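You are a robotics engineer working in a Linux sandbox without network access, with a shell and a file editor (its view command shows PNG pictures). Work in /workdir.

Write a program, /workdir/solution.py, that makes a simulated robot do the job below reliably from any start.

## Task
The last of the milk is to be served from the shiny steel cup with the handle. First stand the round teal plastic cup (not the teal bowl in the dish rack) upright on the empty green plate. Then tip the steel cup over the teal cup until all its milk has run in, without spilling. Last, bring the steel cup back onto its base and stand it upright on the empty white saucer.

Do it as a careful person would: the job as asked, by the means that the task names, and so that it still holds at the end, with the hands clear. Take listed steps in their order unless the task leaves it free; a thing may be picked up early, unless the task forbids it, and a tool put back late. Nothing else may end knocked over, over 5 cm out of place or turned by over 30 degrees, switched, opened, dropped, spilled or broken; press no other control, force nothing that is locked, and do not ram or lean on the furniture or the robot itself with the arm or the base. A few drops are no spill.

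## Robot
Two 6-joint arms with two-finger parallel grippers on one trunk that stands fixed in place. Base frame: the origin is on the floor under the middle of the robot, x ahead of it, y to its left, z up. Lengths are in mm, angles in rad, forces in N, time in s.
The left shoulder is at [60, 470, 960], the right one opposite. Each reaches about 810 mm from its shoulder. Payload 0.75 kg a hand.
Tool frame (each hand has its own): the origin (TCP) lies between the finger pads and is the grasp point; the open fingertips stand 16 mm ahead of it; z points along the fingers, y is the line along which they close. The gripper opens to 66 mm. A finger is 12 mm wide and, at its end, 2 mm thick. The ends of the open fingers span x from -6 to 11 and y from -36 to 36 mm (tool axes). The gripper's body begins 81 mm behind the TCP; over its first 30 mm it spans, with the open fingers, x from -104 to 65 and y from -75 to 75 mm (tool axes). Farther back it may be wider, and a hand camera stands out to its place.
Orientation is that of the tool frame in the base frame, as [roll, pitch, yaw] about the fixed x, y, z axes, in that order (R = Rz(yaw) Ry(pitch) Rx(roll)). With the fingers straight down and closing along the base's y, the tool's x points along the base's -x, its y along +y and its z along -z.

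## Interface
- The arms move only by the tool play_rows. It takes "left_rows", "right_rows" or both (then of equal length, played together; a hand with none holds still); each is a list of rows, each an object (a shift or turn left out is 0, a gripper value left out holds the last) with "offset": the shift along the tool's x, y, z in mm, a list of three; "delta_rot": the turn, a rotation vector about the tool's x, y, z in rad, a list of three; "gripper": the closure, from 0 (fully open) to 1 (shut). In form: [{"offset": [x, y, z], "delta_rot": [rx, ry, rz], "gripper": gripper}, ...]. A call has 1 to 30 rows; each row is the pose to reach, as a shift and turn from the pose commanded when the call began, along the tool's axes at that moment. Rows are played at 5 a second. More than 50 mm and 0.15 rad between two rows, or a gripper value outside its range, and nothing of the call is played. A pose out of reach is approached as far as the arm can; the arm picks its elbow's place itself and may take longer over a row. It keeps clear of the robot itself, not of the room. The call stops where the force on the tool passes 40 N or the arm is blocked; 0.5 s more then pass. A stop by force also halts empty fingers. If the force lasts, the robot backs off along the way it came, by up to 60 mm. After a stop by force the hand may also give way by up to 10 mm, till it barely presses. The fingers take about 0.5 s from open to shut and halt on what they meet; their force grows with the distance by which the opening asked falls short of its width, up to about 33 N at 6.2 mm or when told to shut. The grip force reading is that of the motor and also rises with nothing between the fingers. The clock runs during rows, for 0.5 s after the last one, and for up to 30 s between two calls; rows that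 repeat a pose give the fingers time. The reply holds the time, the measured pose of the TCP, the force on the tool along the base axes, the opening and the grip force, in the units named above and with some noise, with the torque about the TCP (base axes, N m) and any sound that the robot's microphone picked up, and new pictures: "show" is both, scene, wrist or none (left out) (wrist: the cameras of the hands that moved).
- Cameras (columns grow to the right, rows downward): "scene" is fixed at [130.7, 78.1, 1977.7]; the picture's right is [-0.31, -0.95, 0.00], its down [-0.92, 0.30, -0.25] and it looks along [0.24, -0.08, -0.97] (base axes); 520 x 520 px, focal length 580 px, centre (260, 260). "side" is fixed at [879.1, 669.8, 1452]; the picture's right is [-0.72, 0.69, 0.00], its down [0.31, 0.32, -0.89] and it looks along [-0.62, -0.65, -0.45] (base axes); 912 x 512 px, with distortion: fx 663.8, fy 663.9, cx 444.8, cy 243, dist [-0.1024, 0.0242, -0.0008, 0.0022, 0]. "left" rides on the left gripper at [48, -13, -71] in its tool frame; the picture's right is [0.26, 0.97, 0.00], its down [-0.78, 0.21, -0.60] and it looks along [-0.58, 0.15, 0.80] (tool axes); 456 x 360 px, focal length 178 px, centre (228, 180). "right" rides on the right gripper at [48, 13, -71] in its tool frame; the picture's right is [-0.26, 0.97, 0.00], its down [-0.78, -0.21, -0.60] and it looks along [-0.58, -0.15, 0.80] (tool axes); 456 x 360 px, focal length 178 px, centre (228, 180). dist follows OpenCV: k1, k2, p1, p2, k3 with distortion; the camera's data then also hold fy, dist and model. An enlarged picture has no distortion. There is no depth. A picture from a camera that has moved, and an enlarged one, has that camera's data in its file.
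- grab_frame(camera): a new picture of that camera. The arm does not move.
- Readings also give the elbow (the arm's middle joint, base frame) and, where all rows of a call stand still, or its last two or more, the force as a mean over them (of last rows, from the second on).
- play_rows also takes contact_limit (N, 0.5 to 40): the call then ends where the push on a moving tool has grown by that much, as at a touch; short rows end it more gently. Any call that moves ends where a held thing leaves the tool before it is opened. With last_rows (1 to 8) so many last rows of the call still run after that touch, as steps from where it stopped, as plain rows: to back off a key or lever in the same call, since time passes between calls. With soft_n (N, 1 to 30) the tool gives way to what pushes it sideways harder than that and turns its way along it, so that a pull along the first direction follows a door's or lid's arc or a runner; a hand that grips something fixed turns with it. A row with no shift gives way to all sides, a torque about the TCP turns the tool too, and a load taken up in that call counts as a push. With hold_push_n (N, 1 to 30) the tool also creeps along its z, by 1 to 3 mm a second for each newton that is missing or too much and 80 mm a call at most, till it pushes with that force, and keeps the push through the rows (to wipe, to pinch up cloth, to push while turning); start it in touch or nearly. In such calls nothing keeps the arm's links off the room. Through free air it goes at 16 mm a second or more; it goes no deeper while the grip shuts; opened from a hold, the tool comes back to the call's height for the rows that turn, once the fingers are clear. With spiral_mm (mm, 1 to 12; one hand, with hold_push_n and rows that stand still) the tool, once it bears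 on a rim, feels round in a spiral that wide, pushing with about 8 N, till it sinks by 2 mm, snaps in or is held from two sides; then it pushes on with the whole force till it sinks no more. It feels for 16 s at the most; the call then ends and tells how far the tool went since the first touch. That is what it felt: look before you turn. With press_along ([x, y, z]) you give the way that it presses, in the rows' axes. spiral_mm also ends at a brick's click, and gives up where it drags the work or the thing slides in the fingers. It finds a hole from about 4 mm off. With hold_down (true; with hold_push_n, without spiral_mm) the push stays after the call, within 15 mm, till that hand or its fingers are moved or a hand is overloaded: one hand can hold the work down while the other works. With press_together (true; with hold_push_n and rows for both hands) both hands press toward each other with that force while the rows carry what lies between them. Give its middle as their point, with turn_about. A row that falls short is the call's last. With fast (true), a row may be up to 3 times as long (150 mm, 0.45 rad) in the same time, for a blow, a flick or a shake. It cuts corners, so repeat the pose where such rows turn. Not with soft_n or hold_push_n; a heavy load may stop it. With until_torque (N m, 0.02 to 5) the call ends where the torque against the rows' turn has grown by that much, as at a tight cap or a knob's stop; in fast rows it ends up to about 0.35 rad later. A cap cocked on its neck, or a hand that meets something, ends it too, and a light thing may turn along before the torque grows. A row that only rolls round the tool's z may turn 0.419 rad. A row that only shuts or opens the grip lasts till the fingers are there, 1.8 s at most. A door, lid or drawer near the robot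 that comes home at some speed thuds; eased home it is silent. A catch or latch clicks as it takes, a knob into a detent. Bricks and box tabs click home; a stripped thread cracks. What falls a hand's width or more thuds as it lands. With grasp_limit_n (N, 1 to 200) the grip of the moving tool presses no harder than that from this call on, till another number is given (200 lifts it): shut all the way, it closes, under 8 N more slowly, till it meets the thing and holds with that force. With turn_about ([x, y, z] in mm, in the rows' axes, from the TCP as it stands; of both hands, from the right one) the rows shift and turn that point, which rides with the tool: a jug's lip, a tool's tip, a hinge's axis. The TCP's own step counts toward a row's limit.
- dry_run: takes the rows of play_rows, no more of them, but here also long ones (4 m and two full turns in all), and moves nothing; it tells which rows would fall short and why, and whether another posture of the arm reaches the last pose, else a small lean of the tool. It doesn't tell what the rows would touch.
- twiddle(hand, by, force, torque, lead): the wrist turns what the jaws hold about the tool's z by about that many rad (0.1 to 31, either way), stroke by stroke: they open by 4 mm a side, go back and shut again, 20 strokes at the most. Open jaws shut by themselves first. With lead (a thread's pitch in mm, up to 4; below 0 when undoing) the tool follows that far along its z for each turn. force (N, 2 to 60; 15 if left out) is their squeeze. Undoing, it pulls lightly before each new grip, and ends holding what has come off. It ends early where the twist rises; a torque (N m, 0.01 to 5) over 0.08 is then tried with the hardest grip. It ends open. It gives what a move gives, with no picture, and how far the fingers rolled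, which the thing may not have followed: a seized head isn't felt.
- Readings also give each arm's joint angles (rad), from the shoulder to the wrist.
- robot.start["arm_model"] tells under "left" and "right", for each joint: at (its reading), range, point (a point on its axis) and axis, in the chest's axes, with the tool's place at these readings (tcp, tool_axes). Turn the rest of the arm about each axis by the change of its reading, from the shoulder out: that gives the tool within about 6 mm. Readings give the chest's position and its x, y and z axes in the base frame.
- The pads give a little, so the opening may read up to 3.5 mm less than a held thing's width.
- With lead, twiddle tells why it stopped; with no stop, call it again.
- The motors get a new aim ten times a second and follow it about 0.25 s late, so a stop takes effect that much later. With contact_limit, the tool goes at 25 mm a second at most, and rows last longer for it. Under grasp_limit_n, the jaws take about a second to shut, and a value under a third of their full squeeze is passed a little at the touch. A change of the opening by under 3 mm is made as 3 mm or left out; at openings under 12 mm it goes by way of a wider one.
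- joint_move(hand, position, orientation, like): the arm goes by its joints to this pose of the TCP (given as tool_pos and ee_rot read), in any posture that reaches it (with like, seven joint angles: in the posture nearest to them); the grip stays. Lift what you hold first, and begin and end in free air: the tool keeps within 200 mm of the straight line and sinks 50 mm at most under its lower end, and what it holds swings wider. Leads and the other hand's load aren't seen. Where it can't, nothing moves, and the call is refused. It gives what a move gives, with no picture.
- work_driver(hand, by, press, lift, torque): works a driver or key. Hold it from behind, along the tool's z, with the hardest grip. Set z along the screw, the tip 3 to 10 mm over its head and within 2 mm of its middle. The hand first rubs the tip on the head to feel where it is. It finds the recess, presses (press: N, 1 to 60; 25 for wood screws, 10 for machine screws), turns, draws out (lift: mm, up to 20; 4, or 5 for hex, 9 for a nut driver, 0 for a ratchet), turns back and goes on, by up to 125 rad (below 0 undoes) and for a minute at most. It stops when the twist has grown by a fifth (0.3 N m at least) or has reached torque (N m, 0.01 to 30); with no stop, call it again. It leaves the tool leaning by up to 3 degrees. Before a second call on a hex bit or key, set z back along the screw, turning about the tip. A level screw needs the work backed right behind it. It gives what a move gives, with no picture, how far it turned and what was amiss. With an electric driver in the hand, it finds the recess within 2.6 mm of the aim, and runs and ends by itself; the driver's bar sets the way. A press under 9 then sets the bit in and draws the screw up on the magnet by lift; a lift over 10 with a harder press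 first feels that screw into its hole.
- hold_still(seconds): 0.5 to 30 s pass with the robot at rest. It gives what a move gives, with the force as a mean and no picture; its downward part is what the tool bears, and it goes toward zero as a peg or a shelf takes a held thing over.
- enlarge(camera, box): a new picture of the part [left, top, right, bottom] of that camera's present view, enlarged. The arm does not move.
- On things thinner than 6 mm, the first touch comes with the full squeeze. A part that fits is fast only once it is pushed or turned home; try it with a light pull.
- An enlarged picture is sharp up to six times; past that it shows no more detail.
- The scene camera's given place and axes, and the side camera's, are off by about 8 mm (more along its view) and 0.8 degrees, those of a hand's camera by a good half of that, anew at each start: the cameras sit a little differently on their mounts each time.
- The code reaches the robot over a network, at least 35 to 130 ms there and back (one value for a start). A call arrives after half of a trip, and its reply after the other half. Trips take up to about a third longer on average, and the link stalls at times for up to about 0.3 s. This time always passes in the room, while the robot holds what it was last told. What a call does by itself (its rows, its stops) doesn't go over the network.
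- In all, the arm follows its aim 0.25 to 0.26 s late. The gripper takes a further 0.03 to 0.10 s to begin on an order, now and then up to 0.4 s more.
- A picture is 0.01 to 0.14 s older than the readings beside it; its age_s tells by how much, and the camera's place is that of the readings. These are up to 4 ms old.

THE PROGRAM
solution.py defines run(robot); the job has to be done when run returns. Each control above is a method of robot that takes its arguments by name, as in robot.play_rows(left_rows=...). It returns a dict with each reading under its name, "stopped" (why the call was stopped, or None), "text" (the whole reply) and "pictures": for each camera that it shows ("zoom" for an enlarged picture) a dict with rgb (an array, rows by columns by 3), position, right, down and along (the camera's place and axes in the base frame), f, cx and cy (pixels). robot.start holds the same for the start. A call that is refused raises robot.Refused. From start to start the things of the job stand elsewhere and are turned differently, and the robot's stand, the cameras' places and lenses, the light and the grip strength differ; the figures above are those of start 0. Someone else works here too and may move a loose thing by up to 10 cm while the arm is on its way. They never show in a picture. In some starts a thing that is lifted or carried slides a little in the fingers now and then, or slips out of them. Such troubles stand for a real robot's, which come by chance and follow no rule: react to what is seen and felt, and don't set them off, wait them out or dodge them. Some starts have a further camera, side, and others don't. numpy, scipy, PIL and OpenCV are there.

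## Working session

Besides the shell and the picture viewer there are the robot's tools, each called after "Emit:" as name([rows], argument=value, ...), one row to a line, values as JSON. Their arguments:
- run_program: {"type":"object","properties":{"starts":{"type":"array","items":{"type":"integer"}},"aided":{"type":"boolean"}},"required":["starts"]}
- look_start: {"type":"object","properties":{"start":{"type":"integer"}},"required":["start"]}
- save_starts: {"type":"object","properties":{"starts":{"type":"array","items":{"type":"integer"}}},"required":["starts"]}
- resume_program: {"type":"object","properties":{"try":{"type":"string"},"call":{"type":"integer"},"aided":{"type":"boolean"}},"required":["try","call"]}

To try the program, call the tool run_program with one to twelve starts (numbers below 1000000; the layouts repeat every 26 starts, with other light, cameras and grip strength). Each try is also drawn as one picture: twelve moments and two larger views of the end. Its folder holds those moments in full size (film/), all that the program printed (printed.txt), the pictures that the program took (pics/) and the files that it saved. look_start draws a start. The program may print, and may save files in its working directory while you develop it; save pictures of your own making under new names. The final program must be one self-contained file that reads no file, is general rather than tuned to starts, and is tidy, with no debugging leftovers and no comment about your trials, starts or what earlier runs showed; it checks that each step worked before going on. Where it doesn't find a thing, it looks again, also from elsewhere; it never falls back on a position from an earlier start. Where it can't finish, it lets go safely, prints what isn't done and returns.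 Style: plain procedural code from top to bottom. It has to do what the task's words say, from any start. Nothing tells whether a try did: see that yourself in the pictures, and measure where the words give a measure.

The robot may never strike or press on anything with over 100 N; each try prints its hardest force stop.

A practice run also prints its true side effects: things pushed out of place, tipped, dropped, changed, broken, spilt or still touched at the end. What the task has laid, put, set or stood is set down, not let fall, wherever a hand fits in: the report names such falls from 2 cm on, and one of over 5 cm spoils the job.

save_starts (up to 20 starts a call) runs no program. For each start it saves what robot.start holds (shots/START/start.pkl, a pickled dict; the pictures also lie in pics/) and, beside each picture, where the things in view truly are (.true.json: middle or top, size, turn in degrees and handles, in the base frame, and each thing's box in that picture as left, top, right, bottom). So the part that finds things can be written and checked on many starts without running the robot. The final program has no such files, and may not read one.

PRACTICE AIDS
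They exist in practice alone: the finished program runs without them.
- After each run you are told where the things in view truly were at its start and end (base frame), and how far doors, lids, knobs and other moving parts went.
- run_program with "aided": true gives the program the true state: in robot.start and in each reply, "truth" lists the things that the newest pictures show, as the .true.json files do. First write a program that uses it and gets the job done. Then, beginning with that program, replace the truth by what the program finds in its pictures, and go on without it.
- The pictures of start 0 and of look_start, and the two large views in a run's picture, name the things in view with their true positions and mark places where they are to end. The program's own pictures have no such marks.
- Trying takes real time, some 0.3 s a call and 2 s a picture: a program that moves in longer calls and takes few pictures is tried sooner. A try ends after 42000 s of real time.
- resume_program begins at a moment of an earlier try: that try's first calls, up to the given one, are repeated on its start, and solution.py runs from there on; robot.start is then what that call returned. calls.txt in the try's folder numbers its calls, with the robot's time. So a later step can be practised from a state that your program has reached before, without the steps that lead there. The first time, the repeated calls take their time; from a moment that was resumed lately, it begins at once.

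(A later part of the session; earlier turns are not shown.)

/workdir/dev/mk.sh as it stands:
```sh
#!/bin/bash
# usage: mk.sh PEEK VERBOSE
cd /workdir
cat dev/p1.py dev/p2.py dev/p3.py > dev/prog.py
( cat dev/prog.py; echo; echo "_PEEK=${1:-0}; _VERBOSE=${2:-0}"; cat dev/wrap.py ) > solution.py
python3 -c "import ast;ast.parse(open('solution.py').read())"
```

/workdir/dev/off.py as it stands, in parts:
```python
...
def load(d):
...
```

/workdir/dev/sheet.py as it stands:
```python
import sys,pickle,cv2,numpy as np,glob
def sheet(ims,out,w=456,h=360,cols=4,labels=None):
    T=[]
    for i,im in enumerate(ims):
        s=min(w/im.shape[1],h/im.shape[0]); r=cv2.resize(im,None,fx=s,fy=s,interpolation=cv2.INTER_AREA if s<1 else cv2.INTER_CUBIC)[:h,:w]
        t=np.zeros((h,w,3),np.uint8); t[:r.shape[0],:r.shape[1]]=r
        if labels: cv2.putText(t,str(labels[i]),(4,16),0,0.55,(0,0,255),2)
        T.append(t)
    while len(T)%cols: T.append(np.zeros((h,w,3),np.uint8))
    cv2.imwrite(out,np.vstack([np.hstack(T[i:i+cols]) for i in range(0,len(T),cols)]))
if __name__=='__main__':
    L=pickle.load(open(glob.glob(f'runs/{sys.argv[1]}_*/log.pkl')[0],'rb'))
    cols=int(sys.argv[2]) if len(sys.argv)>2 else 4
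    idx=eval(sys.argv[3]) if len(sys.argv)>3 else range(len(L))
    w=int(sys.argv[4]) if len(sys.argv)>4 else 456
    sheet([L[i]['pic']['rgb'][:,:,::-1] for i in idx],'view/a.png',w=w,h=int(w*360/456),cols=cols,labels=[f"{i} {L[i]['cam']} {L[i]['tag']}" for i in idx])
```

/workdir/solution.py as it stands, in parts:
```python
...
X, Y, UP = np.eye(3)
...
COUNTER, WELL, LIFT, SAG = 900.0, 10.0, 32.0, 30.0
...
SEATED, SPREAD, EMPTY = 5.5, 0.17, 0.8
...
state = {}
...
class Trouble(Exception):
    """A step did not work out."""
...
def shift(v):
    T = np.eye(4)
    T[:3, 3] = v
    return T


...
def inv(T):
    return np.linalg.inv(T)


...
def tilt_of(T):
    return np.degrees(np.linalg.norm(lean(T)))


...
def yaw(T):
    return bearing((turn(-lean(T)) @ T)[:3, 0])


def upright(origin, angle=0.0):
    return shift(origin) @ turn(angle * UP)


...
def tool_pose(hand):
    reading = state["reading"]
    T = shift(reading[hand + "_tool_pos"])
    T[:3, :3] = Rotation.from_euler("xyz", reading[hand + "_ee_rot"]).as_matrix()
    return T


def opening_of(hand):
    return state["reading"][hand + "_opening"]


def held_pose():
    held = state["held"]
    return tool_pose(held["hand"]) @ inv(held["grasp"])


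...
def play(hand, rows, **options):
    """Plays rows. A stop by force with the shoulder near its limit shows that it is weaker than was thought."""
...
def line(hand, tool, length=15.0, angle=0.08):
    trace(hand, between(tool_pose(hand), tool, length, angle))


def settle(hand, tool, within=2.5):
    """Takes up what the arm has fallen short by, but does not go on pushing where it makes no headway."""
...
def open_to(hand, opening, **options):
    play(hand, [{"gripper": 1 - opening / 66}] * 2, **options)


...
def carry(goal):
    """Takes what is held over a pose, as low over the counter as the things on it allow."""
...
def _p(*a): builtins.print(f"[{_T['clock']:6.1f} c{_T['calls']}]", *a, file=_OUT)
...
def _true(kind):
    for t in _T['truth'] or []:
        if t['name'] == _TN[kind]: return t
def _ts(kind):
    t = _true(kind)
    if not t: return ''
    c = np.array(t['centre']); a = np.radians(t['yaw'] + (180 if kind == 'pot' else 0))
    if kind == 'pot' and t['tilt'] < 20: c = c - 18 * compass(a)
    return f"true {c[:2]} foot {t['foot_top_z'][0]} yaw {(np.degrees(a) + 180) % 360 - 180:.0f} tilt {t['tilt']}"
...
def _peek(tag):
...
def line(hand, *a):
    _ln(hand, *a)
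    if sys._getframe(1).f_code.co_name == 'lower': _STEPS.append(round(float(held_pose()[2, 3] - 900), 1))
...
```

```bash
cd /workdir && for s in 170 171 172 173 174 175 176 179; do echo "=== $s"; grep "CR \|peek induced\|peek carried\|peek arrived\|PRINT\|INDUCED\|LOWER\|LETGO" runs/079_start$s/out.txt | sed -n '/CR /,$p' | head -12 | cut -c1-150; done
```

```text
=== 170
[ 113.5 c90]   -> CR 6:1 13:3 19:5 26:8 32:10 38:10 45:10 51:10 57:10 64:10 70:10 76:10 82:10 87:10 93:10 99:10
[ 137.6 c103]    !! INDUCED full 22 4 width 5.4 -> 4.6
[ 137.6 c104]   #31 peek induced true [424.  68.] foot 941.0 yaw 87 tilt 63 | held [ 427.2   -7.7 1038.9] yaw 64 lean [-37.5 -11.4]
[ 139.4 c106]   #32 peek carried true [376.  52.] foot 943.0 yaw 84 tilt 63 | held [ 377.3  -23.5 1039.5] yaw 62 lean [-37.3  -9.4]
[ 147.7 c109]   #33 peek arrived true [365.  79.] foot 957.0 yaw -37 tilt 97 | held [ 365.6   11.1 1001.4] yaw 62 lean [-0.6 -0. ]
[ 147.7 c111] PRINT Trying again, because the steel cup is not seen in the hand
[ 154.1 c113]   -> CR 107:2 113:4 119:7 122:9 122:10 122:10 122:10
[ 162.5 c117]   #36 peek carried true [530. 105.] foot 963.0 yaw 117 tilt 62 | held [ 567.3   39.3 1061.1] yaw 91 lean [-28.6 -25.7]
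[ 168.2 c119]   #37 peek arrived true [509. 126.] foot 925.0 yaw -12 tilt 96 | held [543.2  64.  967.7] yaw 91 lean [-0.5 -0.4]
[ 182.5 c139]    !! LOWER  -12 tilt 96 ->  -12 tilt 97 early 28 opening 4.2 z [56.3, 53.1, 50.6, 47.6, 44.6, 41.7, 38.5, 35.4, 33.1, 30.8, 30.7, 30.7,
[ 198.9 c158]    !! LOWER  -4 tilt 86 ->  -4 tilt 86 early -28 opening 0.0 z [0.9, -1.5, -4.3, -7.3, -10.9, -13.7, -16.4, -19.5, -23.0, -26.1, -26.6, 
[ 211.3 c170]    !! LETGO  -4 tilt 86 ->  -4 tilt 86
=== 171
[ 112.2 c85]   -> CR 6:1 13:3 19:5 26:7 32:9 38:10 45:10 51:10 57:10 64:10 70:10 76:10 82:10 87:10 93:10 99:10
[ 135.3 c97]    !! INDUCED full 22 4 width 6.1 -> 16.6
[ 135.3 c98]   #31 peek induced true [389.5 -17. ] foot 982.0 yaw 167 tilt 8 | held [ 405.7  -43.4 1024.8] yaw 167 lean [-31.1 -22.9]
[ 135.3 c98] PRINT Trying again, because the steel cup has slid in the fingers
[ 136.4 c99]   -> CR 97:10 103:10 109:10 116:10 122:10 122:10 122:10 122:10 122:10
[ 148.7 c105]   #32 peek carried true [556.5 107.6] foot 1018.0 yaw 166 tilt 9 | held [ 573.6   82.  1063.3] yaw 167 lean [-32.3 -22.2]
[ 155.4 c108]   #33 peek arrived true [523. 129.] foot 917.0 yaw 173 tilt 33 | held [550.2 111.6 960.4] yaw 167 lean [-0.  -0.2]
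[ 176.9 c135]    !! LOWER  173 tilt 33 ->  160 tilt 0 early -1 opening 5.5 z [49.4, 46.2, 43.2, 40.6, 37.5, 34.1, 31.6, 31.6, 31.5, 31.6, 31.5, 31.2, 
[ 188.4 c147]    !! LETGO  160 tilt 0 ->  160 tilt 0
[ 213.2 c165]   -> CR 6:1 13:3 19:5 26:7 32:9 38:10 45:10 51:10 57:10 64:10 70:10 76:10 82:10 87:10 93:10 99:10
[ 235.7 c178]   #49 peek carried true [310. -58.] foot 983.0 yaw 173 tilt 32 | held [ 339.8  -90.1 1031.9] yaw 164 lean [-32.4 -20.7]
[ 245.1 c181]   #50 peek arrived true [318.4 -48.7] foot 993.0 yaw 165 tilt 11 | held [319.2 -55.8 997.6] yaw 164 lean [-0.4 -0.4]
=== 172
[ 203.4 c166]   -> CR 6:1 13:3 19:5 26:7 32:7 38:9 45:9 51:10 57:10 64:10 70:10 76:10 82:10 87:10 93:10 99:10
[ 226.1 c178]    !! INDUCED full 22 4 width 5.2 -> 4.6
[ 226.1 c179]   #61 peek induced true [ 381. -340.] foot 936.0 yaw -151 tilt 60 | held [ 454.  -315.  1032.9] yaw -142 lean [ -1.7 -38.9]
[ 227.9 c181]   #62 peek carried true [ 318. -380.] foot 942.0 yaw -164 tilt 61 | held [ 394.4 -371.7 1038.3] yaw -154 lean [-10.3 -37.6]
[ 236.8 c184]   #63 peek arrived true [ 280. -369.] foot 953.0 yaw -64 tilt 94 | held [ 353.2 -361.3 1002.2] yaw -154 lean [ 0.6 -0. ]
[ 236.8 c186] PRINT Trying again, because the steel cup is not seen in the hand
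[ 243.6 c188]   -> CR 101:0 107:0 113:2 119:4 122:7 122:9 122:10 122:10 122:10 122:10
[ 255.9 c194]   #66 peek carried true [ 563. -230.] foot 962.0 yaw -131 tilt 61 | held [ 617.  -174.6 1060. ] yaw -116 lean [ 14.4 -35.6]
[ 262.5 c197]   #67 peek arrived true [ 529. -240.] foot 918.0 yaw -28 tilt 93 | held [ 580.4 -188.1  966.1] yaw -116 lean [ 0.2 -0.2]
[ 275.4 c215]    !! LOWER  -28 tilt 93 ->  -24 tilt 97 early 22 opening 4.3 z [54.7, 51.1, 48.1, 45.7, 42.9, 40.6, 36.4, 34.3, 33.9, 34.0, 33.9, 33.9,
[ 288.4 c229]    !! LOWER  -18 tilt 99 ->  -20 tilt 99 early 23 opening 5.5 z [26.3, 26.5, 26.6, 26.9, 27.1, 27.1, 27.2, 27.3]
[ 301.6 c238] PRINT Trying again, because the steel cup still hangs on the finger
=== 173
[ 118.0 c88]   -> CR 4:0 11:2 17:5 23:6 29:7 36:9 42:9 48:10 54:10 61:10 67:10 72:9 78:9 83:6 88:7 94:9 99:10
[ 142.8 c101]    !! INDUCED full 18 4 width 5.1 -> 5.4
[ 142.8 c102]   #33 peek induced true [ 418.7 -154.6] foot 979.0 yaw -169 tilt 18 | held [ 434.2 -138.7 1017.9] yaw -170 lean [ 21.4 -17.7]
[ 145.2 c104]   #34 peek carried true [ 315. -218.] foot 983.0 yaw -161 tilt 28 | held [ 346.5 -189.5 1038.5] yaw -161 lean [ 33.9 -18.4]
[ 154.8 c108]   #35 peek arrived true [ 327.7 -228.3] foot 987.0 yaw -158 tilt 12 | held [ 329.7 -225.  1002.9] yaw -161 lean [-0.3  0.1]
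[ 201.3 c137]   -> CR 114:1 105:3 96:4 87:4 78:5 70:6 61:6 52:4
[ 207.7 c139]    !! INDUCED empty 22 3 width 5.1 -> 5.1
[ 207.7 c140]   #50 peek induced true [272.  -9.] foot 923.0 yaw -146 tilt 73 | held [340.5  18.7 995.8] yaw -169 lean [ 14.8 -12.2]
[ 210.9 c142]   #51 peek carried true [259. 152.] foot 901.0 yaw -157 tilt 78 | held [330.3 177.  966.9] yaw -172 lean [11.5 -9.6]
[ 221.2 c147]   #52 peek arrived true [252. 142.] foot 909.0 yaw 104 tilt 91 | held [319.5 163.8 955.5] yaw -173 lean [0.2 0.1]
[ 221.2 c149] PRINT Trying again, because the steel cup is not seen in the hand
[ 231.4 c152]   -> CR 61:0 67:0 74:1 77:4 77:6 77:4 77:2 77:2 77:3
=== 174
[ 125.9 c106]   -> CR 6:1 13:3 19:5 26:8 32:9 38:10 45:10 51:10 57:10 64:10 69:10 74:10 79:10 84:10 89:10 94:10 99:10
[ 148.4 c118]    !! INDUCED full 18 4 width 5.3 -> 16.2
[ 148.4 c119]   #40 peek induced true [463.   -0.3] foot 983.0 yaw 179 tilt 2 | held [ 489.7   -7.8 1028.6] yaw -165 lean [-17. -35.]
[ 148.4 c119] PRINT Trying again, because the steel cup has slid in the fingers
[ 149.4 c120]   -> CR 90:10 97:10 103:10 109:10 116:10 122:10 122:10 122:10 122:10 122:10
[ 162.9 c127]   #41 peek carried true [636. 138.] foot 1026.0 yaw -180 tilt 4 | held [ 662.4  129.8 1070.4] yaw -165 lean [-17.9 -34.5]
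[ 169.3 c130]   #42 peek arrived true [595. 146.] foot 920.0 yaw -177 tilt 32 | held [629.3 146.5 963.3] yaw -165 lean [ 0.1 -0.2]
[ 181.1 c147]    !! LOWER  -177 tilt 32 ->  -177 tilt 23 early 27 opening 12.6 z [52.0, 48.4, 45.6, 42.8, 40.0, 37.7, 35.6, 35.4, 35.2, 35.2, 35.2, 35
[ 191.4 c159]    !! LOWER  179 tilt 6 ->  -178 tilt 0 early 3 opening 6.2 z [7.5, 7.0, 6.5, 6.2, 5.1, 4.6]
[ 202.7 c171]    !! LETGO  -178 tilt 0 ->  -179 tilt 0
[ 231.3 c196]   -> CR 6:1 13:3 19:5 25:7 31:8 38:10 44:10 50:10 56:10 62:10 68:10 75:10 81:10 87:10 93:10 99:10
[ 252.6 c208]   #63 peek carried true [350. -65.] foot 981.0 yaw 177 tilt 36 | held [ 378.8  -95.8 1035.5] yaw 165 lean [-32.3 -21.2]
=== 175
[ 162.4 c126]   -> CR 6:1 13:3 19:4 25:6 31:7 38:9 44:9 50:10 56:10 62:10 68:8 75:8 81:9 87:9 93:10 99:10
[ 181.4 c136]    !! INDUCED full 22 3 width 5.3 -> 5.3
[ 181.4 c137]   #48 peek induced true [ 430. -159.] foot 918.0 yaw -109 tilt 69 | held [ 465.7  -82.4 1006.2] yaw -106 lean [ 16.2 -24.7]
[ 186.3 c140]   #49 peek carried true [ 320. -307.] foot 940.0 yaw -148 tilt 64 | held [ 378.9 -251.4 1040.7] yaw -129 lean [  5.7 -38. ]
[ 194.6 c143]   #50 peek arrived true [ 280. -304.] foot 950.0 yaw -36 tilt 94 | held [ 340.2 -254.9 1007. ] yaw -129 lean [ 0.6 -0.5]
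[ 194.6 c145] PRINT Trying again, because the steel cup is not seen in the hand
[ 201.1 c147]   -> CR 106:0 113:2 119:4 122:7 122:9 122:10 122:10 122:10 122:10 122:10
[ 213.9 c153]   #53 peek carried true [535. -27.] foot 961.0 yaw -109 tilt 62 | held [ 551.8   53.5 1062.2] yaw -94 lean [ 26.6 -27.6]
[ 219.5 c155]   #54 peek arrived true [507. -47.] foot 918.0 yaw -6 tilt 93 | held [527.3  26.8 971.6] yaw -95 lean [ 0.5 -0.3]
[ 233.4 c174]    !! LOWER  -6 tilt 93 ->  -2 tilt 95 early 26 opening 5.0 z [59.7, 55.9, 53.3, 50.9, 48.3, 45.6, 42.9, 40.0, 37.8, 38.0, 38.1, 38.0, 3
[ 245.9 c188]    !! LOWER  2 tilt 98 ->  1 tilt 97 early 26 opening 5.6 z [33.5, 33.6, 33.7, 33.8, 34.0, 34.0, 34.1, 34.1]
[ 255.7 c197] PRINT Trying again, because the steel cup still hangs on the finger
=== 176
[ 158.1 c118]   -> CR 3:0 9:2 16:4 22:6 29:6 35:7 41:7 48:9 54:9 61:10 67:10 72:7 78:7 83:6 88:7 94:8 99:10
[ 180.7 c130]    !! INDUCED full 22 3 width 6.0 -> 6.0
[ 180.7 c131]   #42 peek induced true [ 335. -137.] foot 934.0 yaw -147 tilt 71 | held [ 400.6  -97.  1013.5] yaw -161 lean [ 23.1 -13.1]
[ 182.9 c133]   #43 peek carried true [ 274. -212.] foot 941.0 yaw -124 tilt 62 | held [ 338.8 -173.5 1041.5] yaw -157 lean [ 35.  -16.4]
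[ 191.3 c136]   #44 peek arrived true [ 263. -251.] foot 956.0 yaw 102 tilt 94 | held [ 324.6 -213.6 1003.5] yaw -157 lean [-0.2 -0.5]
[ 191.3 c138] PRINT Trying again, because the steel cup is not seen in the hand
[ 197.9 c140]   -> CR 101:1 107:3 113:6 119:8 122:9 122:7 122:7 122:9 122:10 122:10
[ 209.6 c146]   #47 peek carried true [468.  19.] foot 959.0 yaw -135 tilt 61 | held [ 538.1   44.2 1060.6] yaw -167 lean [ 32.  -21.9]
[ 215.3 c148]   #48 peek arrived true [450. -12.] foot 922.0 yaw 98 tilt 93 | held [516.7  14.  970.5] yaw -167 lean [ 0.1 -0.7]
[ 229.1 c167]    !! LOWER  98 tilt 93 ->  84 tilt 96 early 31 opening 5.8 z [58.3, 55.7, 52.8, 49.3, 47.8, 44.0, 41.8, 39.4, 38.3, 38.3, 38.4, 38.3, 3
[ 246.2 c186]    !! LOWER  94 tilt 86 ->  94 tilt 86 early -25 opening 0.0 z [3.1, 2.2, -0.8, -3.6, -8.0, -13.6, -13.9, -16.7, -19.4, -20.9, -20.6, -2
[ 259.3 c198]    !! LETGO  94 tilt 86 ->  94 tilt 86
=== 179
[ 115.7 c90]   -> CR 3:0 10:2 16:4 22:5 29:6 35:8 42:10 48:10 54:10 61:10 67:10 72:10 78:10 83:7 88:5 94:2 99:0
[ 139.9 c103]    !! INDUCED full 22 4 width 5.6 -> 5.2
[ 139.9 c104]   #32 peek induced true [381. -83.] foot 934.0 yaw -177 tilt 73 | held [ 460.9  -97.3 1016.3] yaw -180 lean [-12.1 -15.4]
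[ 142.2 c106]   #33 peek carried true [ 297. -137.] foot 963.0 yaw -114 tilt 84 | held [ 368.5 -147.9 1014.7] yaw 179 lean [-0.8 -0.5]
[ 148.4 c109]   #34 peek arrived true [ 297. -138.] foot 956.0 yaw -108 tilt 85 | held [ 367.6 -147.8 1007.1] yaw 179 lean [0.1 0.2]
[ 148.4 c111] PRINT Trying again, because the steel cup is not seen in the hand
[ 157.0 c113]   -> CR 97:0 103:0 109:0 116:0 122:1 122:4 122:6 122:8 122:10 122:10 122:10
[ 171.2 c120]   #37 peek carried true [528.  72.] foot 957.0 yaw 144 tilt 65 | held [ 599.2   50.7 1069.4] yaw 169 lean [-31.3 -22.8]
[ 176.9 c122]   #38 peek arrived true [510. 106.] foot 917.0 yaw -111 tilt 86 | held [577.3  82.6 972.1] yaw 169 lean [ 0.2 -0.8]
[ 189.5 c139]    !! LOWER  -111 tilt 86 ->  -108 tilt 86 early 36 opening 5.2 z [61.2, 58.0, 55.8, 52.7, 49.5, 47.1, 44.5, 44.5, 44.7, 44.9, 45.0, 45.
[ 202.6 c153]    !! LOWER  -103 tilt 86 ->  -103 tilt 86 early 36 opening 7.3 z [44.8, 44.8, 45.1, 45.1, 45.2, 45.4, 45.4, 45.7]
[ 214.3 c165]    !! LETGO  -103 tilt 86 ->  -71 tilt 86
```

```bash
cd /workdir && export OMP_NUM_THREADS=1 PYTHONPATH=$PYTHONPATH:dev && python3 - <<'E'
import cv2, numpy as np
from off import *
from sheet import sheet
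ims=[];lab=[]
for s in (170,171,172,173,174,175,176,179):
    L=load(f'079_start{s}')
    ks=[i for i,e in enumerate(L) if e['tag']=='induced']
    for k in ks:
        ims.append(L[k]['pic']['rgb'][:,:,::-1]); lab.append(f"{s} #{k} {L[k]['cam']}")
sheet(ims,'view/a.png',w=400,h=330,cols=4,labels=lab)
E
```

```text
(no output)
```

View /workdir/view/a.png

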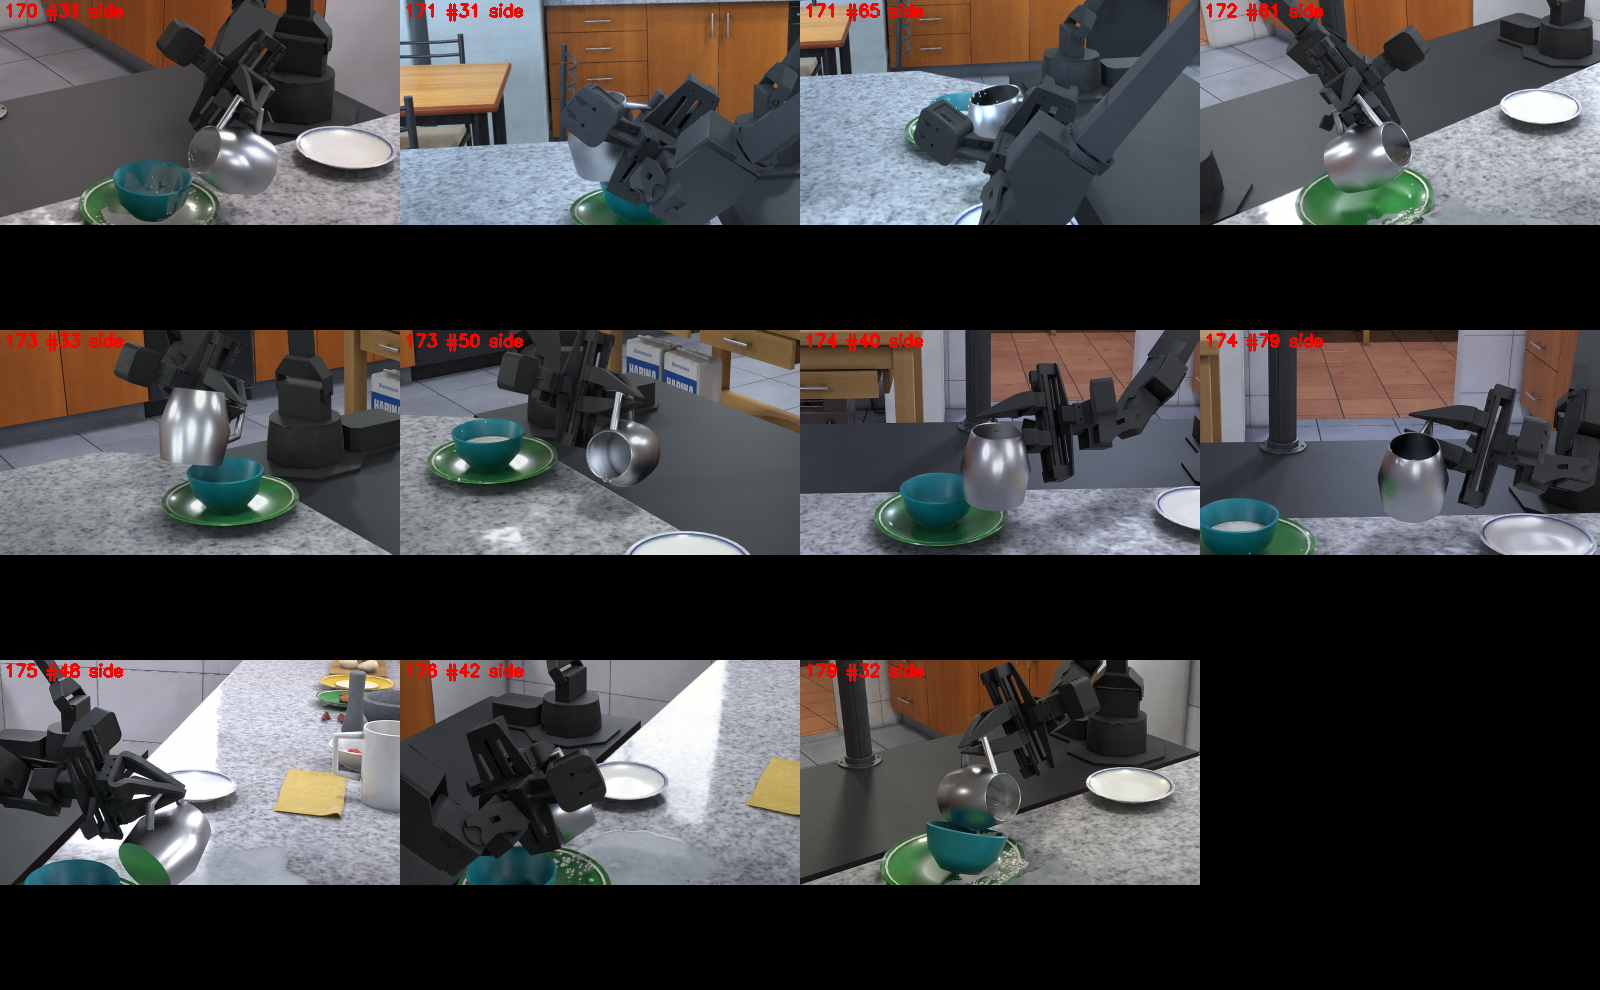

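```bash
cd /workdir && cat > dev/x/seat.py <<'E'

# ======================= practice-only experiment: seats of the handle against a loosened grip =======================
_S = {'n': 0}
def _variant():
    st = state['robot'].start
    seed = int(abs(st['left_tool_pos'][0] * 10 + st['right_tool_pos'][1] * 70 + st['left_ft_force'][0] * 130))
    return _VARIANTS[(seed + _S['n']) % len(_VARIANTS)]
stands_on = lambda kind, dish: kind == 'cup'
serving_cost = lambda hand, grip: 0.0
_take0 = take
def take(hand, grip):
    _S['grip'] = grip; _take0(hand, grip)
_seat0 = seat_handle
def seat_handle(hand):
    _seat0(hand)
    if not _S['grip']['roll']: return
    dx, depth, cr = _variant()
    deep = depth + (opening_of(hand) - SEATED) / SPREAD
    toward = -_S['grip']['grasp'][0, :3]
    start = tool_pose(hand); w = opening_of(hand)
    open_to(hand, 12)
    goal = start @ shift(deep * UP + dx * np.sign(toward[0]) * X)
    line(hand, goal, 3); settle(hand, goal, 1.5)
    open_to(hand, 0)
    _S['seat'] = f"o {w}->{opening_of(hand)} moved {(inv(start) @ tool_pose(hand))[:3, 3]}"
def _force_peek(tag):
    global _PEEK
    old, _PEEK = _PEEK, 1; _peek(tag); _PEEK = old
def pour():
    global CRADLE
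    h = state['held']; hand = h['hand']; v = _variant()
    CRADLE = v[2]
    T = held_pose(); carry(upright(np.r_[T[:2, 3], COUNTER + h['level'] + 75], yaw(T)))
    _force_peek('before'); a = _ts('pot').split('yaw')[-1]
    play(hand, [{'gripper': 1 - 22 / 66}] * 4 + [{'gripper': 1.0}] * 4)
    _force_peek('induced'); _S['n'] += 1
    _p(f"   !! TRIAL {v} {_S['seat']} lean {tilt_of(held_pose()):.0f} | {a} -> {_ts('pot').split('yaw')[-1]} opening {opening_of(hand)}")
    if _true('pot') and _true('pot')['tilt'] > 50 or _S['n'] >= _TRIALS: raise SystemExit
    CRADLE = (0.45, 0.5); h['sag'] = SAG
    raise Trouble('next')
_find = find
def find(kind):
    t = _true('pot')
    if t and t['tilt'] > 60 and not state['held']: _p('   !! FELL'); raise SystemExit
    _find(kind)
_run1 = run
def run(robot):
    try: _run1(robot)
    except SystemExit: pass
def print(*a): _p('PRINT', *a)
E
dev/mk.sh 0 0 && cat dev/x/seat.py >> solution.py && cat >> solution.py <<'E'
_C, _N = (0.45, 0.5), (0.001, 0.001)
_VARIANTS = [(4, 0, _C), (0, 12, _C), (3, 8, _C), (0, 20, _C), (0, 20, _N), (3, 14, _C)]; _TRIALS = 5
E
python3 -c "import ast;ast.parse(open('solution.py').read())"
```

```text
(no output)
```

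Emit:
run_program(starts=[170,171,173,174,179,196,197,199], aided=true)

```text
start 170: the program ran to its end; ended at 160 s after 121 calls; force stops 0; side effects: milk pot tipped; spilled 8 ml or g; milk pot is still touched; something was spilt; picture: runs/080_start170/film.png
truly, at the start (base frame, mm): plastic cup middle [536.0, -124.0, 925.0], turned 157.0 degrees; bread plate middle [351.0, -10.0, 911.0], turned -84.0 degrees; milk pot middle [546.0, 83.0, 942.0], turned -113.0 degrees; saucer middle [341.0, 324.0, 911.0], turned 177.0 degrees; wiping cloth middle [564.0, 450.0, 901.0], its own corners [[516.0, 551.0, 901.0], [514.0, 353.0, 901.0], [519.0, 350.0, 903.0], [517.0, 549.0, 904.0]], 53% lying open; milk jug middle [657.0, 440.0, 960.0], turned 0.0 degrees; strawberry middle [625.0, 614.0, 917.0], turned -91.0 degrees; fruit dish middle [640.0, 610.0, 921.0], turned -90.0 degrees
truly, at the end (base frame, mm): plastic cup middle [536.0, -124.0, 925.0], turned 157.0 degrees; bread plate middle [351.0, -10.0, 911.0], turned -84.0 degrees; milk pot middle [560.0, 98.0, 984.0], turned -64.0 degrees; saucer middle [341.0, 324.0, 911.0], turned 177.0 degrees; milk jug middle [657.0, 440.0, 960.0], turned 0.0 degrees; wiping cloth middle [564.0, 450.0, 901.0], its own corners [[516.0, 551.0, 901.0], [514.0, 353.0, 901.0], [519.0, 350.0, 903.0], [517.0, 549.0, 904.0]], 53% lying open

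start 171: the program ran to its end; ended at 72 s after 49 calls; force stops 0; side effects: milk pot tipped; spilled 26 ml or g; milk pot is still touched; something was spilt; picture: runs/080_start171/film.png
truly, at the start (base frame, mm): plastic cup middle [615.0, -86.0, 925.0], turned 89.0 degrees; bread plate middle [343.0, -60.0, 911.0], turned -5.0 degrees; milk pot middle [533.0, 119.0, 942.0], turned -3.0 degrees; saucer middle [323.0, 237.0, 911.0], turned -94.0 degrees
truly, at the end (base frame, mm): plastic cup middle [615.0, -86.0, 925.0], turned 89.0 degrees; bread plate middle [343.0, -60.0, 911.0], turned -5.0 degrees; milk pot middle [493.0, 77.0, 996.0], turned -16.0 degrees; saucer middle [323.0, 237.0, 911.0], turned -94.0 degrees; wiping cloth middle [564.0, 350.0, 901.0], its own corners [[516.0, 451.0, 901.0], [514.0, 253.0, 901.0], [519.0, 250.0, 903.0], [517.0, 449.0, 904.0]], 53% lying open; milk jug middle [657.0, 340.0, 960.0], turned 0.0 degrees

start 173: the program ran to its end; ended at 75 s after 50 calls; force stops 0; side effects: milk pot tipped; spilled 16 ml or g; milk pot is still touched; something was spilt; picture: runs/080_start173/film.png
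truly, at the start (base frame, mm): plastic cup middle [614.0, -181.0, 925.0], turned -131.0 degrees; bread plate middle [346.0, -210.0, 911.0], turned 61.0 degrees; milk pot middle [592.0, -13.0, 942.0], turned -6.0 degrees; saucer middle [320.0, 173.0, 911.0], turned -90.0 degrees; pestle middle [620.0, 580.0, 970.0], turned -90.0 degrees; strawberry middle [625.0, 414.0, 917.0], turned -91.0 degrees; fruit dish middle [640.0, 410.0, 921.0], turned -90.0 degrees; wiping cloth middle [564.0, 250.0, 901.0], its own corners [[516.0, 351.0, 901.0], [514.0, 153.0, 901.0], [519.0, 150.0, 903.0], [517.0, 349.0, 904.0]], 53% lying open
truly, at the end (base frame, mm): plastic cup middle [614.0, -181.0, 925.0], turned -131.0 degrees; bread plate middle [346.0, -210.0, 911.0], turned 61.0 degrees; milk pot middle [556.0, -32.0, 990.0], turned -8.0 degrees; saucer middle [320.0, 173.0, 911.0], turned -90.0 degrees; milk jug middle [657.0, 240.0, 960.0], turned 0.0 degrees; wiping cloth middle [564.0, 250.0, 901.0], its own corners [[516.0, 351.0, 901.0], [514.0, 153.0, 901.0], [519.0, 150.0, 903.0], [517.0, 349.0, 904.0]], 53% lying open; pestle middle [620.0, 580.0, 970.0], turned -90.0 degrees; strawberry middle [625.0, 414.0, 917.0], turned -91.0 degrees; fruit dish middle [640.0, 410.0, 921.0], turned -90.0 degrees; strawberry middle [657.0, 410.0, 920.0], turned -90.0 degrees
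truly, parts that move: cutlery unit top drawer slides from 0 (shut) to 576 (open) mm: 0 at the start, 0 to 0 on the way, 0 at the end; blender dial turns from 0 (shut) to 120 (open) degrees: 0 at the start, 0 to 0 on the way, 0 at the end

start 174: the program ran to its end; ended at 75 s after 55 calls; force stops 0; side effects: milk pot tipped; spilled 24 ml or g; milk pot is still touched; something was spilt; picture: runs/080_start174/film.png
truly, at the start (base frame, mm): plastic cup middle [597.0, -234.0, 925.0], turned -13.0 degrees; bread plate middle [371.0, -68.0, 911.0], turned -12.0 degrees; milk pot middle [607.0, 130.0, 942.0], turned 41.0 degrees; saucer middle [368.0, 294.0, 911.0], turned 12.0 degrees; wiping cloth middle [564.0, 350.0, 901.0], its own corners [[516.0, 451.0, 901.0], [514.0, 253.0, 901.0], [519.0, 250.0, 903.0], [517.0, 449.0, 904.0]], 53% lying open; strawberry middle [625.0, 514.0, 917.0], turned -91.0 degrees; fruit dish middle [640.0, 510.0, 921.0], turned -90.0 degrees; strawberry middle [657.0, 510.0, 920.0], turned -90.0 degrees; pestle middle [620.0, 680.0, 970.0], turned -90.0 degrees; milk jug middle [657.0, 340.0, 960.0], turned 0.0 degrees
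truly, at the end (base frame, mm): plastic cup middle [597.0, -234.0, 925.0], turned -13.0 degrees; bread plate middle [371.0, -68.0, 911.0], turned -12.0 degrees; milk pot middle [586.0, 73.0, 997.0], turned 0.0 degrees; saucer middle [368.0, 294.0, 911.0], turned 12.0 degrees; milk jug middle [657.0, 340.0, 960.0], turned 0.0 degrees; wiping cloth middle [564.0, 350.0, 901.0], its own corners [[516.0, 451.0, 901.0], [514.0, 253.0, 901.0], [519.0, 250.0, 903.0], [517.0, 449.0, 904.0]], 53% lying open; strawberry middle [657.0, 510.0, 920.0], turned -90.0 degrees; fruit dish middle [640.0, 510.0, 921.0], turned -90.0 degrees; strawberry middle [625.0, 514.0, 917.0], turned -91.0 degrees

start 179: the program ran to its end; ended at 69 s after 47 calls; force stops 0; side effects: milk pot tipped; spilled 19 ml or g; milk pot is still touched; something was spilt; picture: runs/080_start179/film.png
truly, at the start (base frame, mm): plastic cup middle [607.0, -231.0, 925.0], turned -178.0 degrees; bread plate middle [398.0, -133.0, 911.0], turned -3.0 degrees; milk pot middle [587.0, 43.0, 942.0], turned -1.0 degrees; saucer middle [356.0, 215.0, 911.0], turned 172.0 degrees
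truly, at the end (base frame, mm): plastic cup middle [607.0, -231.0, 925.0], turned -178.0 degrees; bread plate middle [398.0, -133.0, 911.0], turned -3.0 degrees; milk pot middle [550.0, 49.0, 993.0], turned -9.0 degrees; saucer middle [356.0, 215.0, 911.0], turned 172.0 degrees; wiping cloth middle [614.0, 300.0, 901.0], its own corners [[566.0, 401.0, 901.0], [564.0, 203.0, 901.0], [569.0, 200.0, 903.0], [567.0, 399.0, 904.0]], 53% lying open; milk jug middle [707.0, 290.0, 960.0], turned 0.0 degrees

start 196: the program ran to its end; ended at 75 s after 49 calls; force stops 0; side effects: milk pot tipped; spilled 31 ml or g; milk pot is still touched; something was spilt; picture: runs/080_start196/film.png
truly, at the start (base frame, mm): plastic cup middle [536.0, -124.0, 925.0], turned 157.0 degrees; bread plate middle [351.0, -10.0, 911.0], turned -84.0 degrees; milk pot middle [546.0, 83.0, 942.0], turned -113.0 degrees; saucer middle [341.0, 324.0, 911.0], turned 177.0 degrees; balm tin middle [445.0, 116.0, 1589.0], turned -90.0 degrees; balm tin middle [485.0, 67.0, 1589.0], turned -90.0 degrees
truly, at the end (base frame, mm): plastic cup middle [536.0, -124.0, 925.0], turned 157.0 degrees; bread plate middle [351.0, -10.0, 911.0], turned -84.0 degrees; milk pot middle [594.0, 113.0, 1000.0], turned -58.0 degrees; saucer middle [341.0, 324.0, 911.0], turned 177.0 degrees; milk jug middle [657.0, 440.0, 960.0], turned 0.0 degrees; wiping cloth middle [564.0, 450.0, 901.0], its own corners [[516.0, 551.0, 901.0], [514.0, 353.0, 901.0], [519.0, 350.0, 903.0], [517.0, 549.0, 904.0]], 53% lying open

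start 197: the program ran to its end; ended at 281 s after 225 calls; force stops 0; side effects: milk pot tipped; spilled 25 ml or g; milk pot is still touched; something was spilt; picture: runs/080_start197/film.png
truly, at the start (base frame, mm): plastic cup middle [615.0, -86.0, 925.0], turned 89.0 degrees; bread plate middle [343.0, -60.0, 911.0], turned -5.0 degrees; milk pot middle [533.0, 119.0, 942.0], turned -3.0 degrees; saucer middle [323.0, 237.0, 911.0], turned -94.0 degrees
truly, at the end (base frame, mm): plastic cup middle [615.0, -86.0, 925.0], turned 89.0 degrees; bread plate middle [343.0, -60.0, 911.0], turned -5.0 degrees; milk pot middle [483.0, 19.0, 993.0], turned -15.0 degrees; saucer middle [323.0, 237.0, 911.0], turned -94.0 degrees; wiping cloth middle [564.0, 350.0, 901.0], its own corners [[516.0, 451.0, 901.0], [514.0, 253.0, 901.0], [519.0, 250.0, 903.0], [517.0, 449.0, 904.0]], 53% lying open; milk jug middle [657.0, 340.0, 960.0], turned 0.0 degrees
truly, parts that move: cutlery unit top drawer slides from 0 (shut) to 576 (open) mm: 0 at the start, 0 to 0 on the way, 0 at the end; blender dial turns from 0 (shut) to 120 (open) degrees: 0 at the start, 0 to 0 on the way, 0 at the end

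start 199: the program ran to its end; ended at 166 s after 130 calls; force stops 0; side effects: milk pot tipped; spilled 30 ml or g; milk pot is still touched; something was spilt; picture: runs/080_start199/film.png
truly, at the start (base frame, mm): plastic cup middle [614.0, -181.0, 925.0], turned -131.0 degrees; bread plate middle [346.0, -210.0, 911.0], turned 61.0 degrees; milk pot middle [592.0, -13.0, 942.0], turned -6.0 degrees; saucer middle [320.0, 173.0, 911.0], turned -90.0 degrees; pestle middle [620.0, 580.0, 970.0], turned -90.0 degrees; strawberry middle [625.0, 414.0, 917.0], turned -91.0 degrees; fruit dish middle [640.0, 410.0, 921.0], turned -90.0 degrees; wiping cloth middle [564.0, 250.0, 901.0], its own corners [[516.0, 351.0, 901.0], [514.0, 153.0, 901.0], [519.0, 150.0, 903.0], [517.0, 349.0, 904.0]], 53% lying open
truly, at the end (base frame, mm): plastic cup middle [614.0, -181.0, 925.0], turned -131.0 degrees; bread plate middle [346.0, -210.0, 911.0], turned 61.0 degrees; milk pot middle [521.0, 3.0, 999.0], turned 3.0 degrees; saucer middle [320.0, 173.0, 911.0], turned -90.0 degrees; wiping cloth middle [564.0, 250.0, 901.0], its own corners [[516.0, 351.0, 901.0], [514.0, 153.0, 901.0], [519.0, 150.0, 903.0], [517.0, 349.0, 904.0]], 53% lying open; milk jug middle [657.0, 240.0, 960.0], turned 0.0 degrees; pestle middle [620.0, 580.0, 970.0], turned -90.0 degrees; strawberry middle [625.0, 414.0, 917.0], turned -91.0 degrees; fruit dish middle [640.0, 410.0, 921.0], turned -90.0 degrees; strawberry middle [657.0, 410.0, 920.0], turned -90.0 degrees
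truly, parts that move: blender dial turns from 0 (shut) to 120 (open) degrees: 0 at the start, 0 to 0 on the way, 0 at the end
```

```bash
cd /workdir && grep -H "TRIAL\|FELL\|PRINT\|Traceback" runs/080*/out.txt | grep -v "because next" | sed 's/runs.080_start//; s/.out.txt//; s/  */ /g' | cut -c1-200; export OMP_NUM_THREADS=1 PYTHONPATH=$PYTHONPATH:dev && python3 - <<'E'
import cv2, numpy as np
from off import *
from sheet import sheet
ims=[];lab=[]
for s in (170,171,173,174,179,196,197,199):
    L=load(f'080_start{s}')
    ks=[i for i,e in enumerate(L) if e['tag'] in('induced','before')]
    for k in ks[-2:]:
        ims.append(L[k]['pic']['rgb'][:,:,::-1]); lab.append(f"{s} #{k} {L[k]['tag']}")
sheet(ims,'view/a.png',w=400,h=230,cols=4,labels=lab)
E
```

```text
170:[ 67.2 c48] !! TRIAL (4, 0, (0.45, 0.5)) o 5.1->5.8 moved [-4.1 -0.1 -3. ] lean 34 | 63 tilt 33 -> 81 tilt 4 opening 13.4
170:[ 160.4 c121] !! TRIAL (0, 12, (0.45, 0.5)) o 5.8->3.5 moved [-0. 0.3 15.3] lean 39 | 115 tilt 44 -> 116 tilt 61 opening 3.8
171:[ 72.0 c49] !! TRIAL (0, 20, (0.001, 0.001)) o 5.7->3.2 moved [ 0.8 -3.5 23.1] lean 1 | -173 tilt 1 -> 164 tilt 87 opening 7.2
173:[ 74.4 c50] !! TRIAL (3, 14, (0.45, 0.5)) o 5.4->4.6 moved [-1.8 2.6 14.6] lean 39 | 156 tilt 31 -> 172 tilt 62 opening 4.3
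174:[ 75.0 c55] !! TRIAL (0, 20, (0.001, 0.001)) o 4.8->3.1 moved [ 1.3 -2.3 15.6] lean 1 | -140 tilt 1 -> -180 tilt 87 opening 7.3
179:[ 68.4 c47] !! TRIAL (3, 8, (0.45, 0.5)) o 4.9->4.5 moved [-3.2 -0.9 5.6] lean 39 | -172 tilt 31 -> 171 tilt 62 opening 4.5
196:[ 75.0 c49] !! TRIAL (0, 20, (0.001, 0.001)) o 5.4->3.0 moved [ 0. 1.1 19.6] lean 1 | 67 tilt 1 -> 122 tilt 88 opening 7.2
197:[ 60.3 c44] PRINT Trying again, because the steel cup has slid in the fingers
197:[ 149.9 c115] !! TRIAL (0, 20, (0.45, 0.5)) o 5.8->3.1 moved [ 0.6 -2.7 23.2] lean 37 | 172 tilt 39 -> 168 tilt 31 opening 22.4
197:[ 185.5 c149] PRINT Trying again, because the steel cup still hangs on the finger
197:[ 281.2 c225] !! TRIAL (0, 20, (0.001, 0.001)) o 5.6->3.1 moved [ 1.1 -2.1 20.9] lean 2 | 178 tilt 2 -> 165 tilt 85 opening 7.1
199:[ 63.9 c46] PRINT Trying again, because the steel cup has slid in the fingers
199:[ 166.2 c130] !! TRIAL (0, 20, (0.001, 0.001)) o 5.4->3.8 moved [ 1.3 3.6 21.2] lean 2 | 179 tilt 1 -> -177 tilt 82 opening 7.1
```

View /workdir/view/a.png

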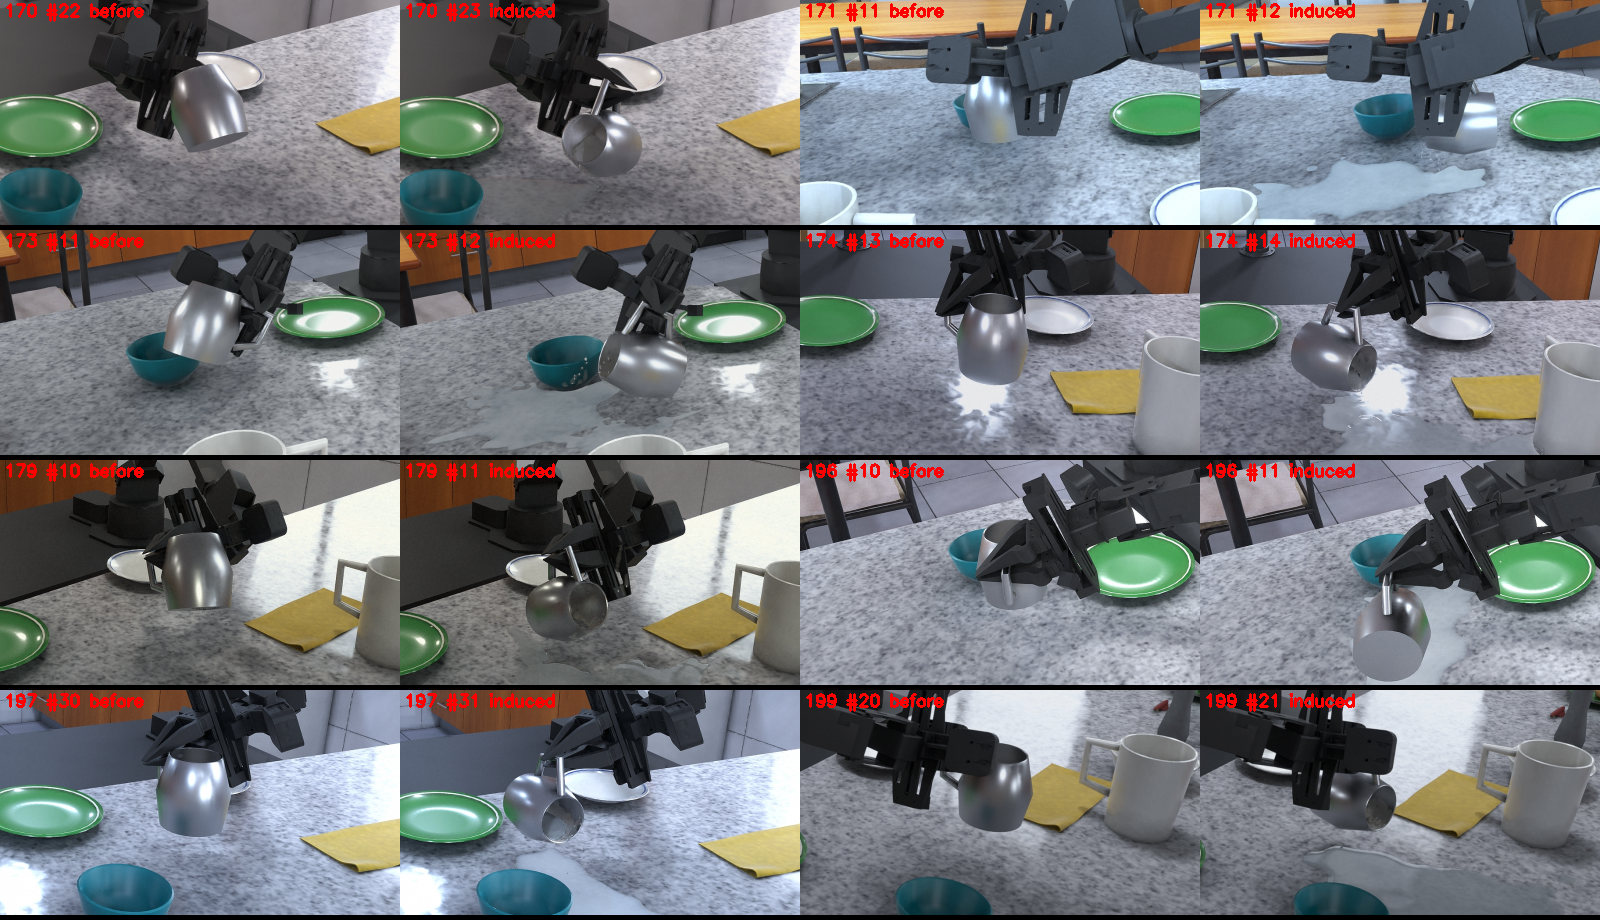

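```bash
cd /workdir && dev/mk.sh 0 0 && cat dev/x/seat.py >> solution.py && cat >> solution.py <<'E'
_C, _D = (0.45, 0.5), (0.45, 0.75)
_VARIANTS = [(5, 0, _C), (5, 0, _D), (6, -4, _C), (5, 0, _C), (0, 0, _D)]; _TRIALS = 4
E
python3 -c "import ast;ast.parse(open('solution.py').read())"
```

```text
(no output)
```

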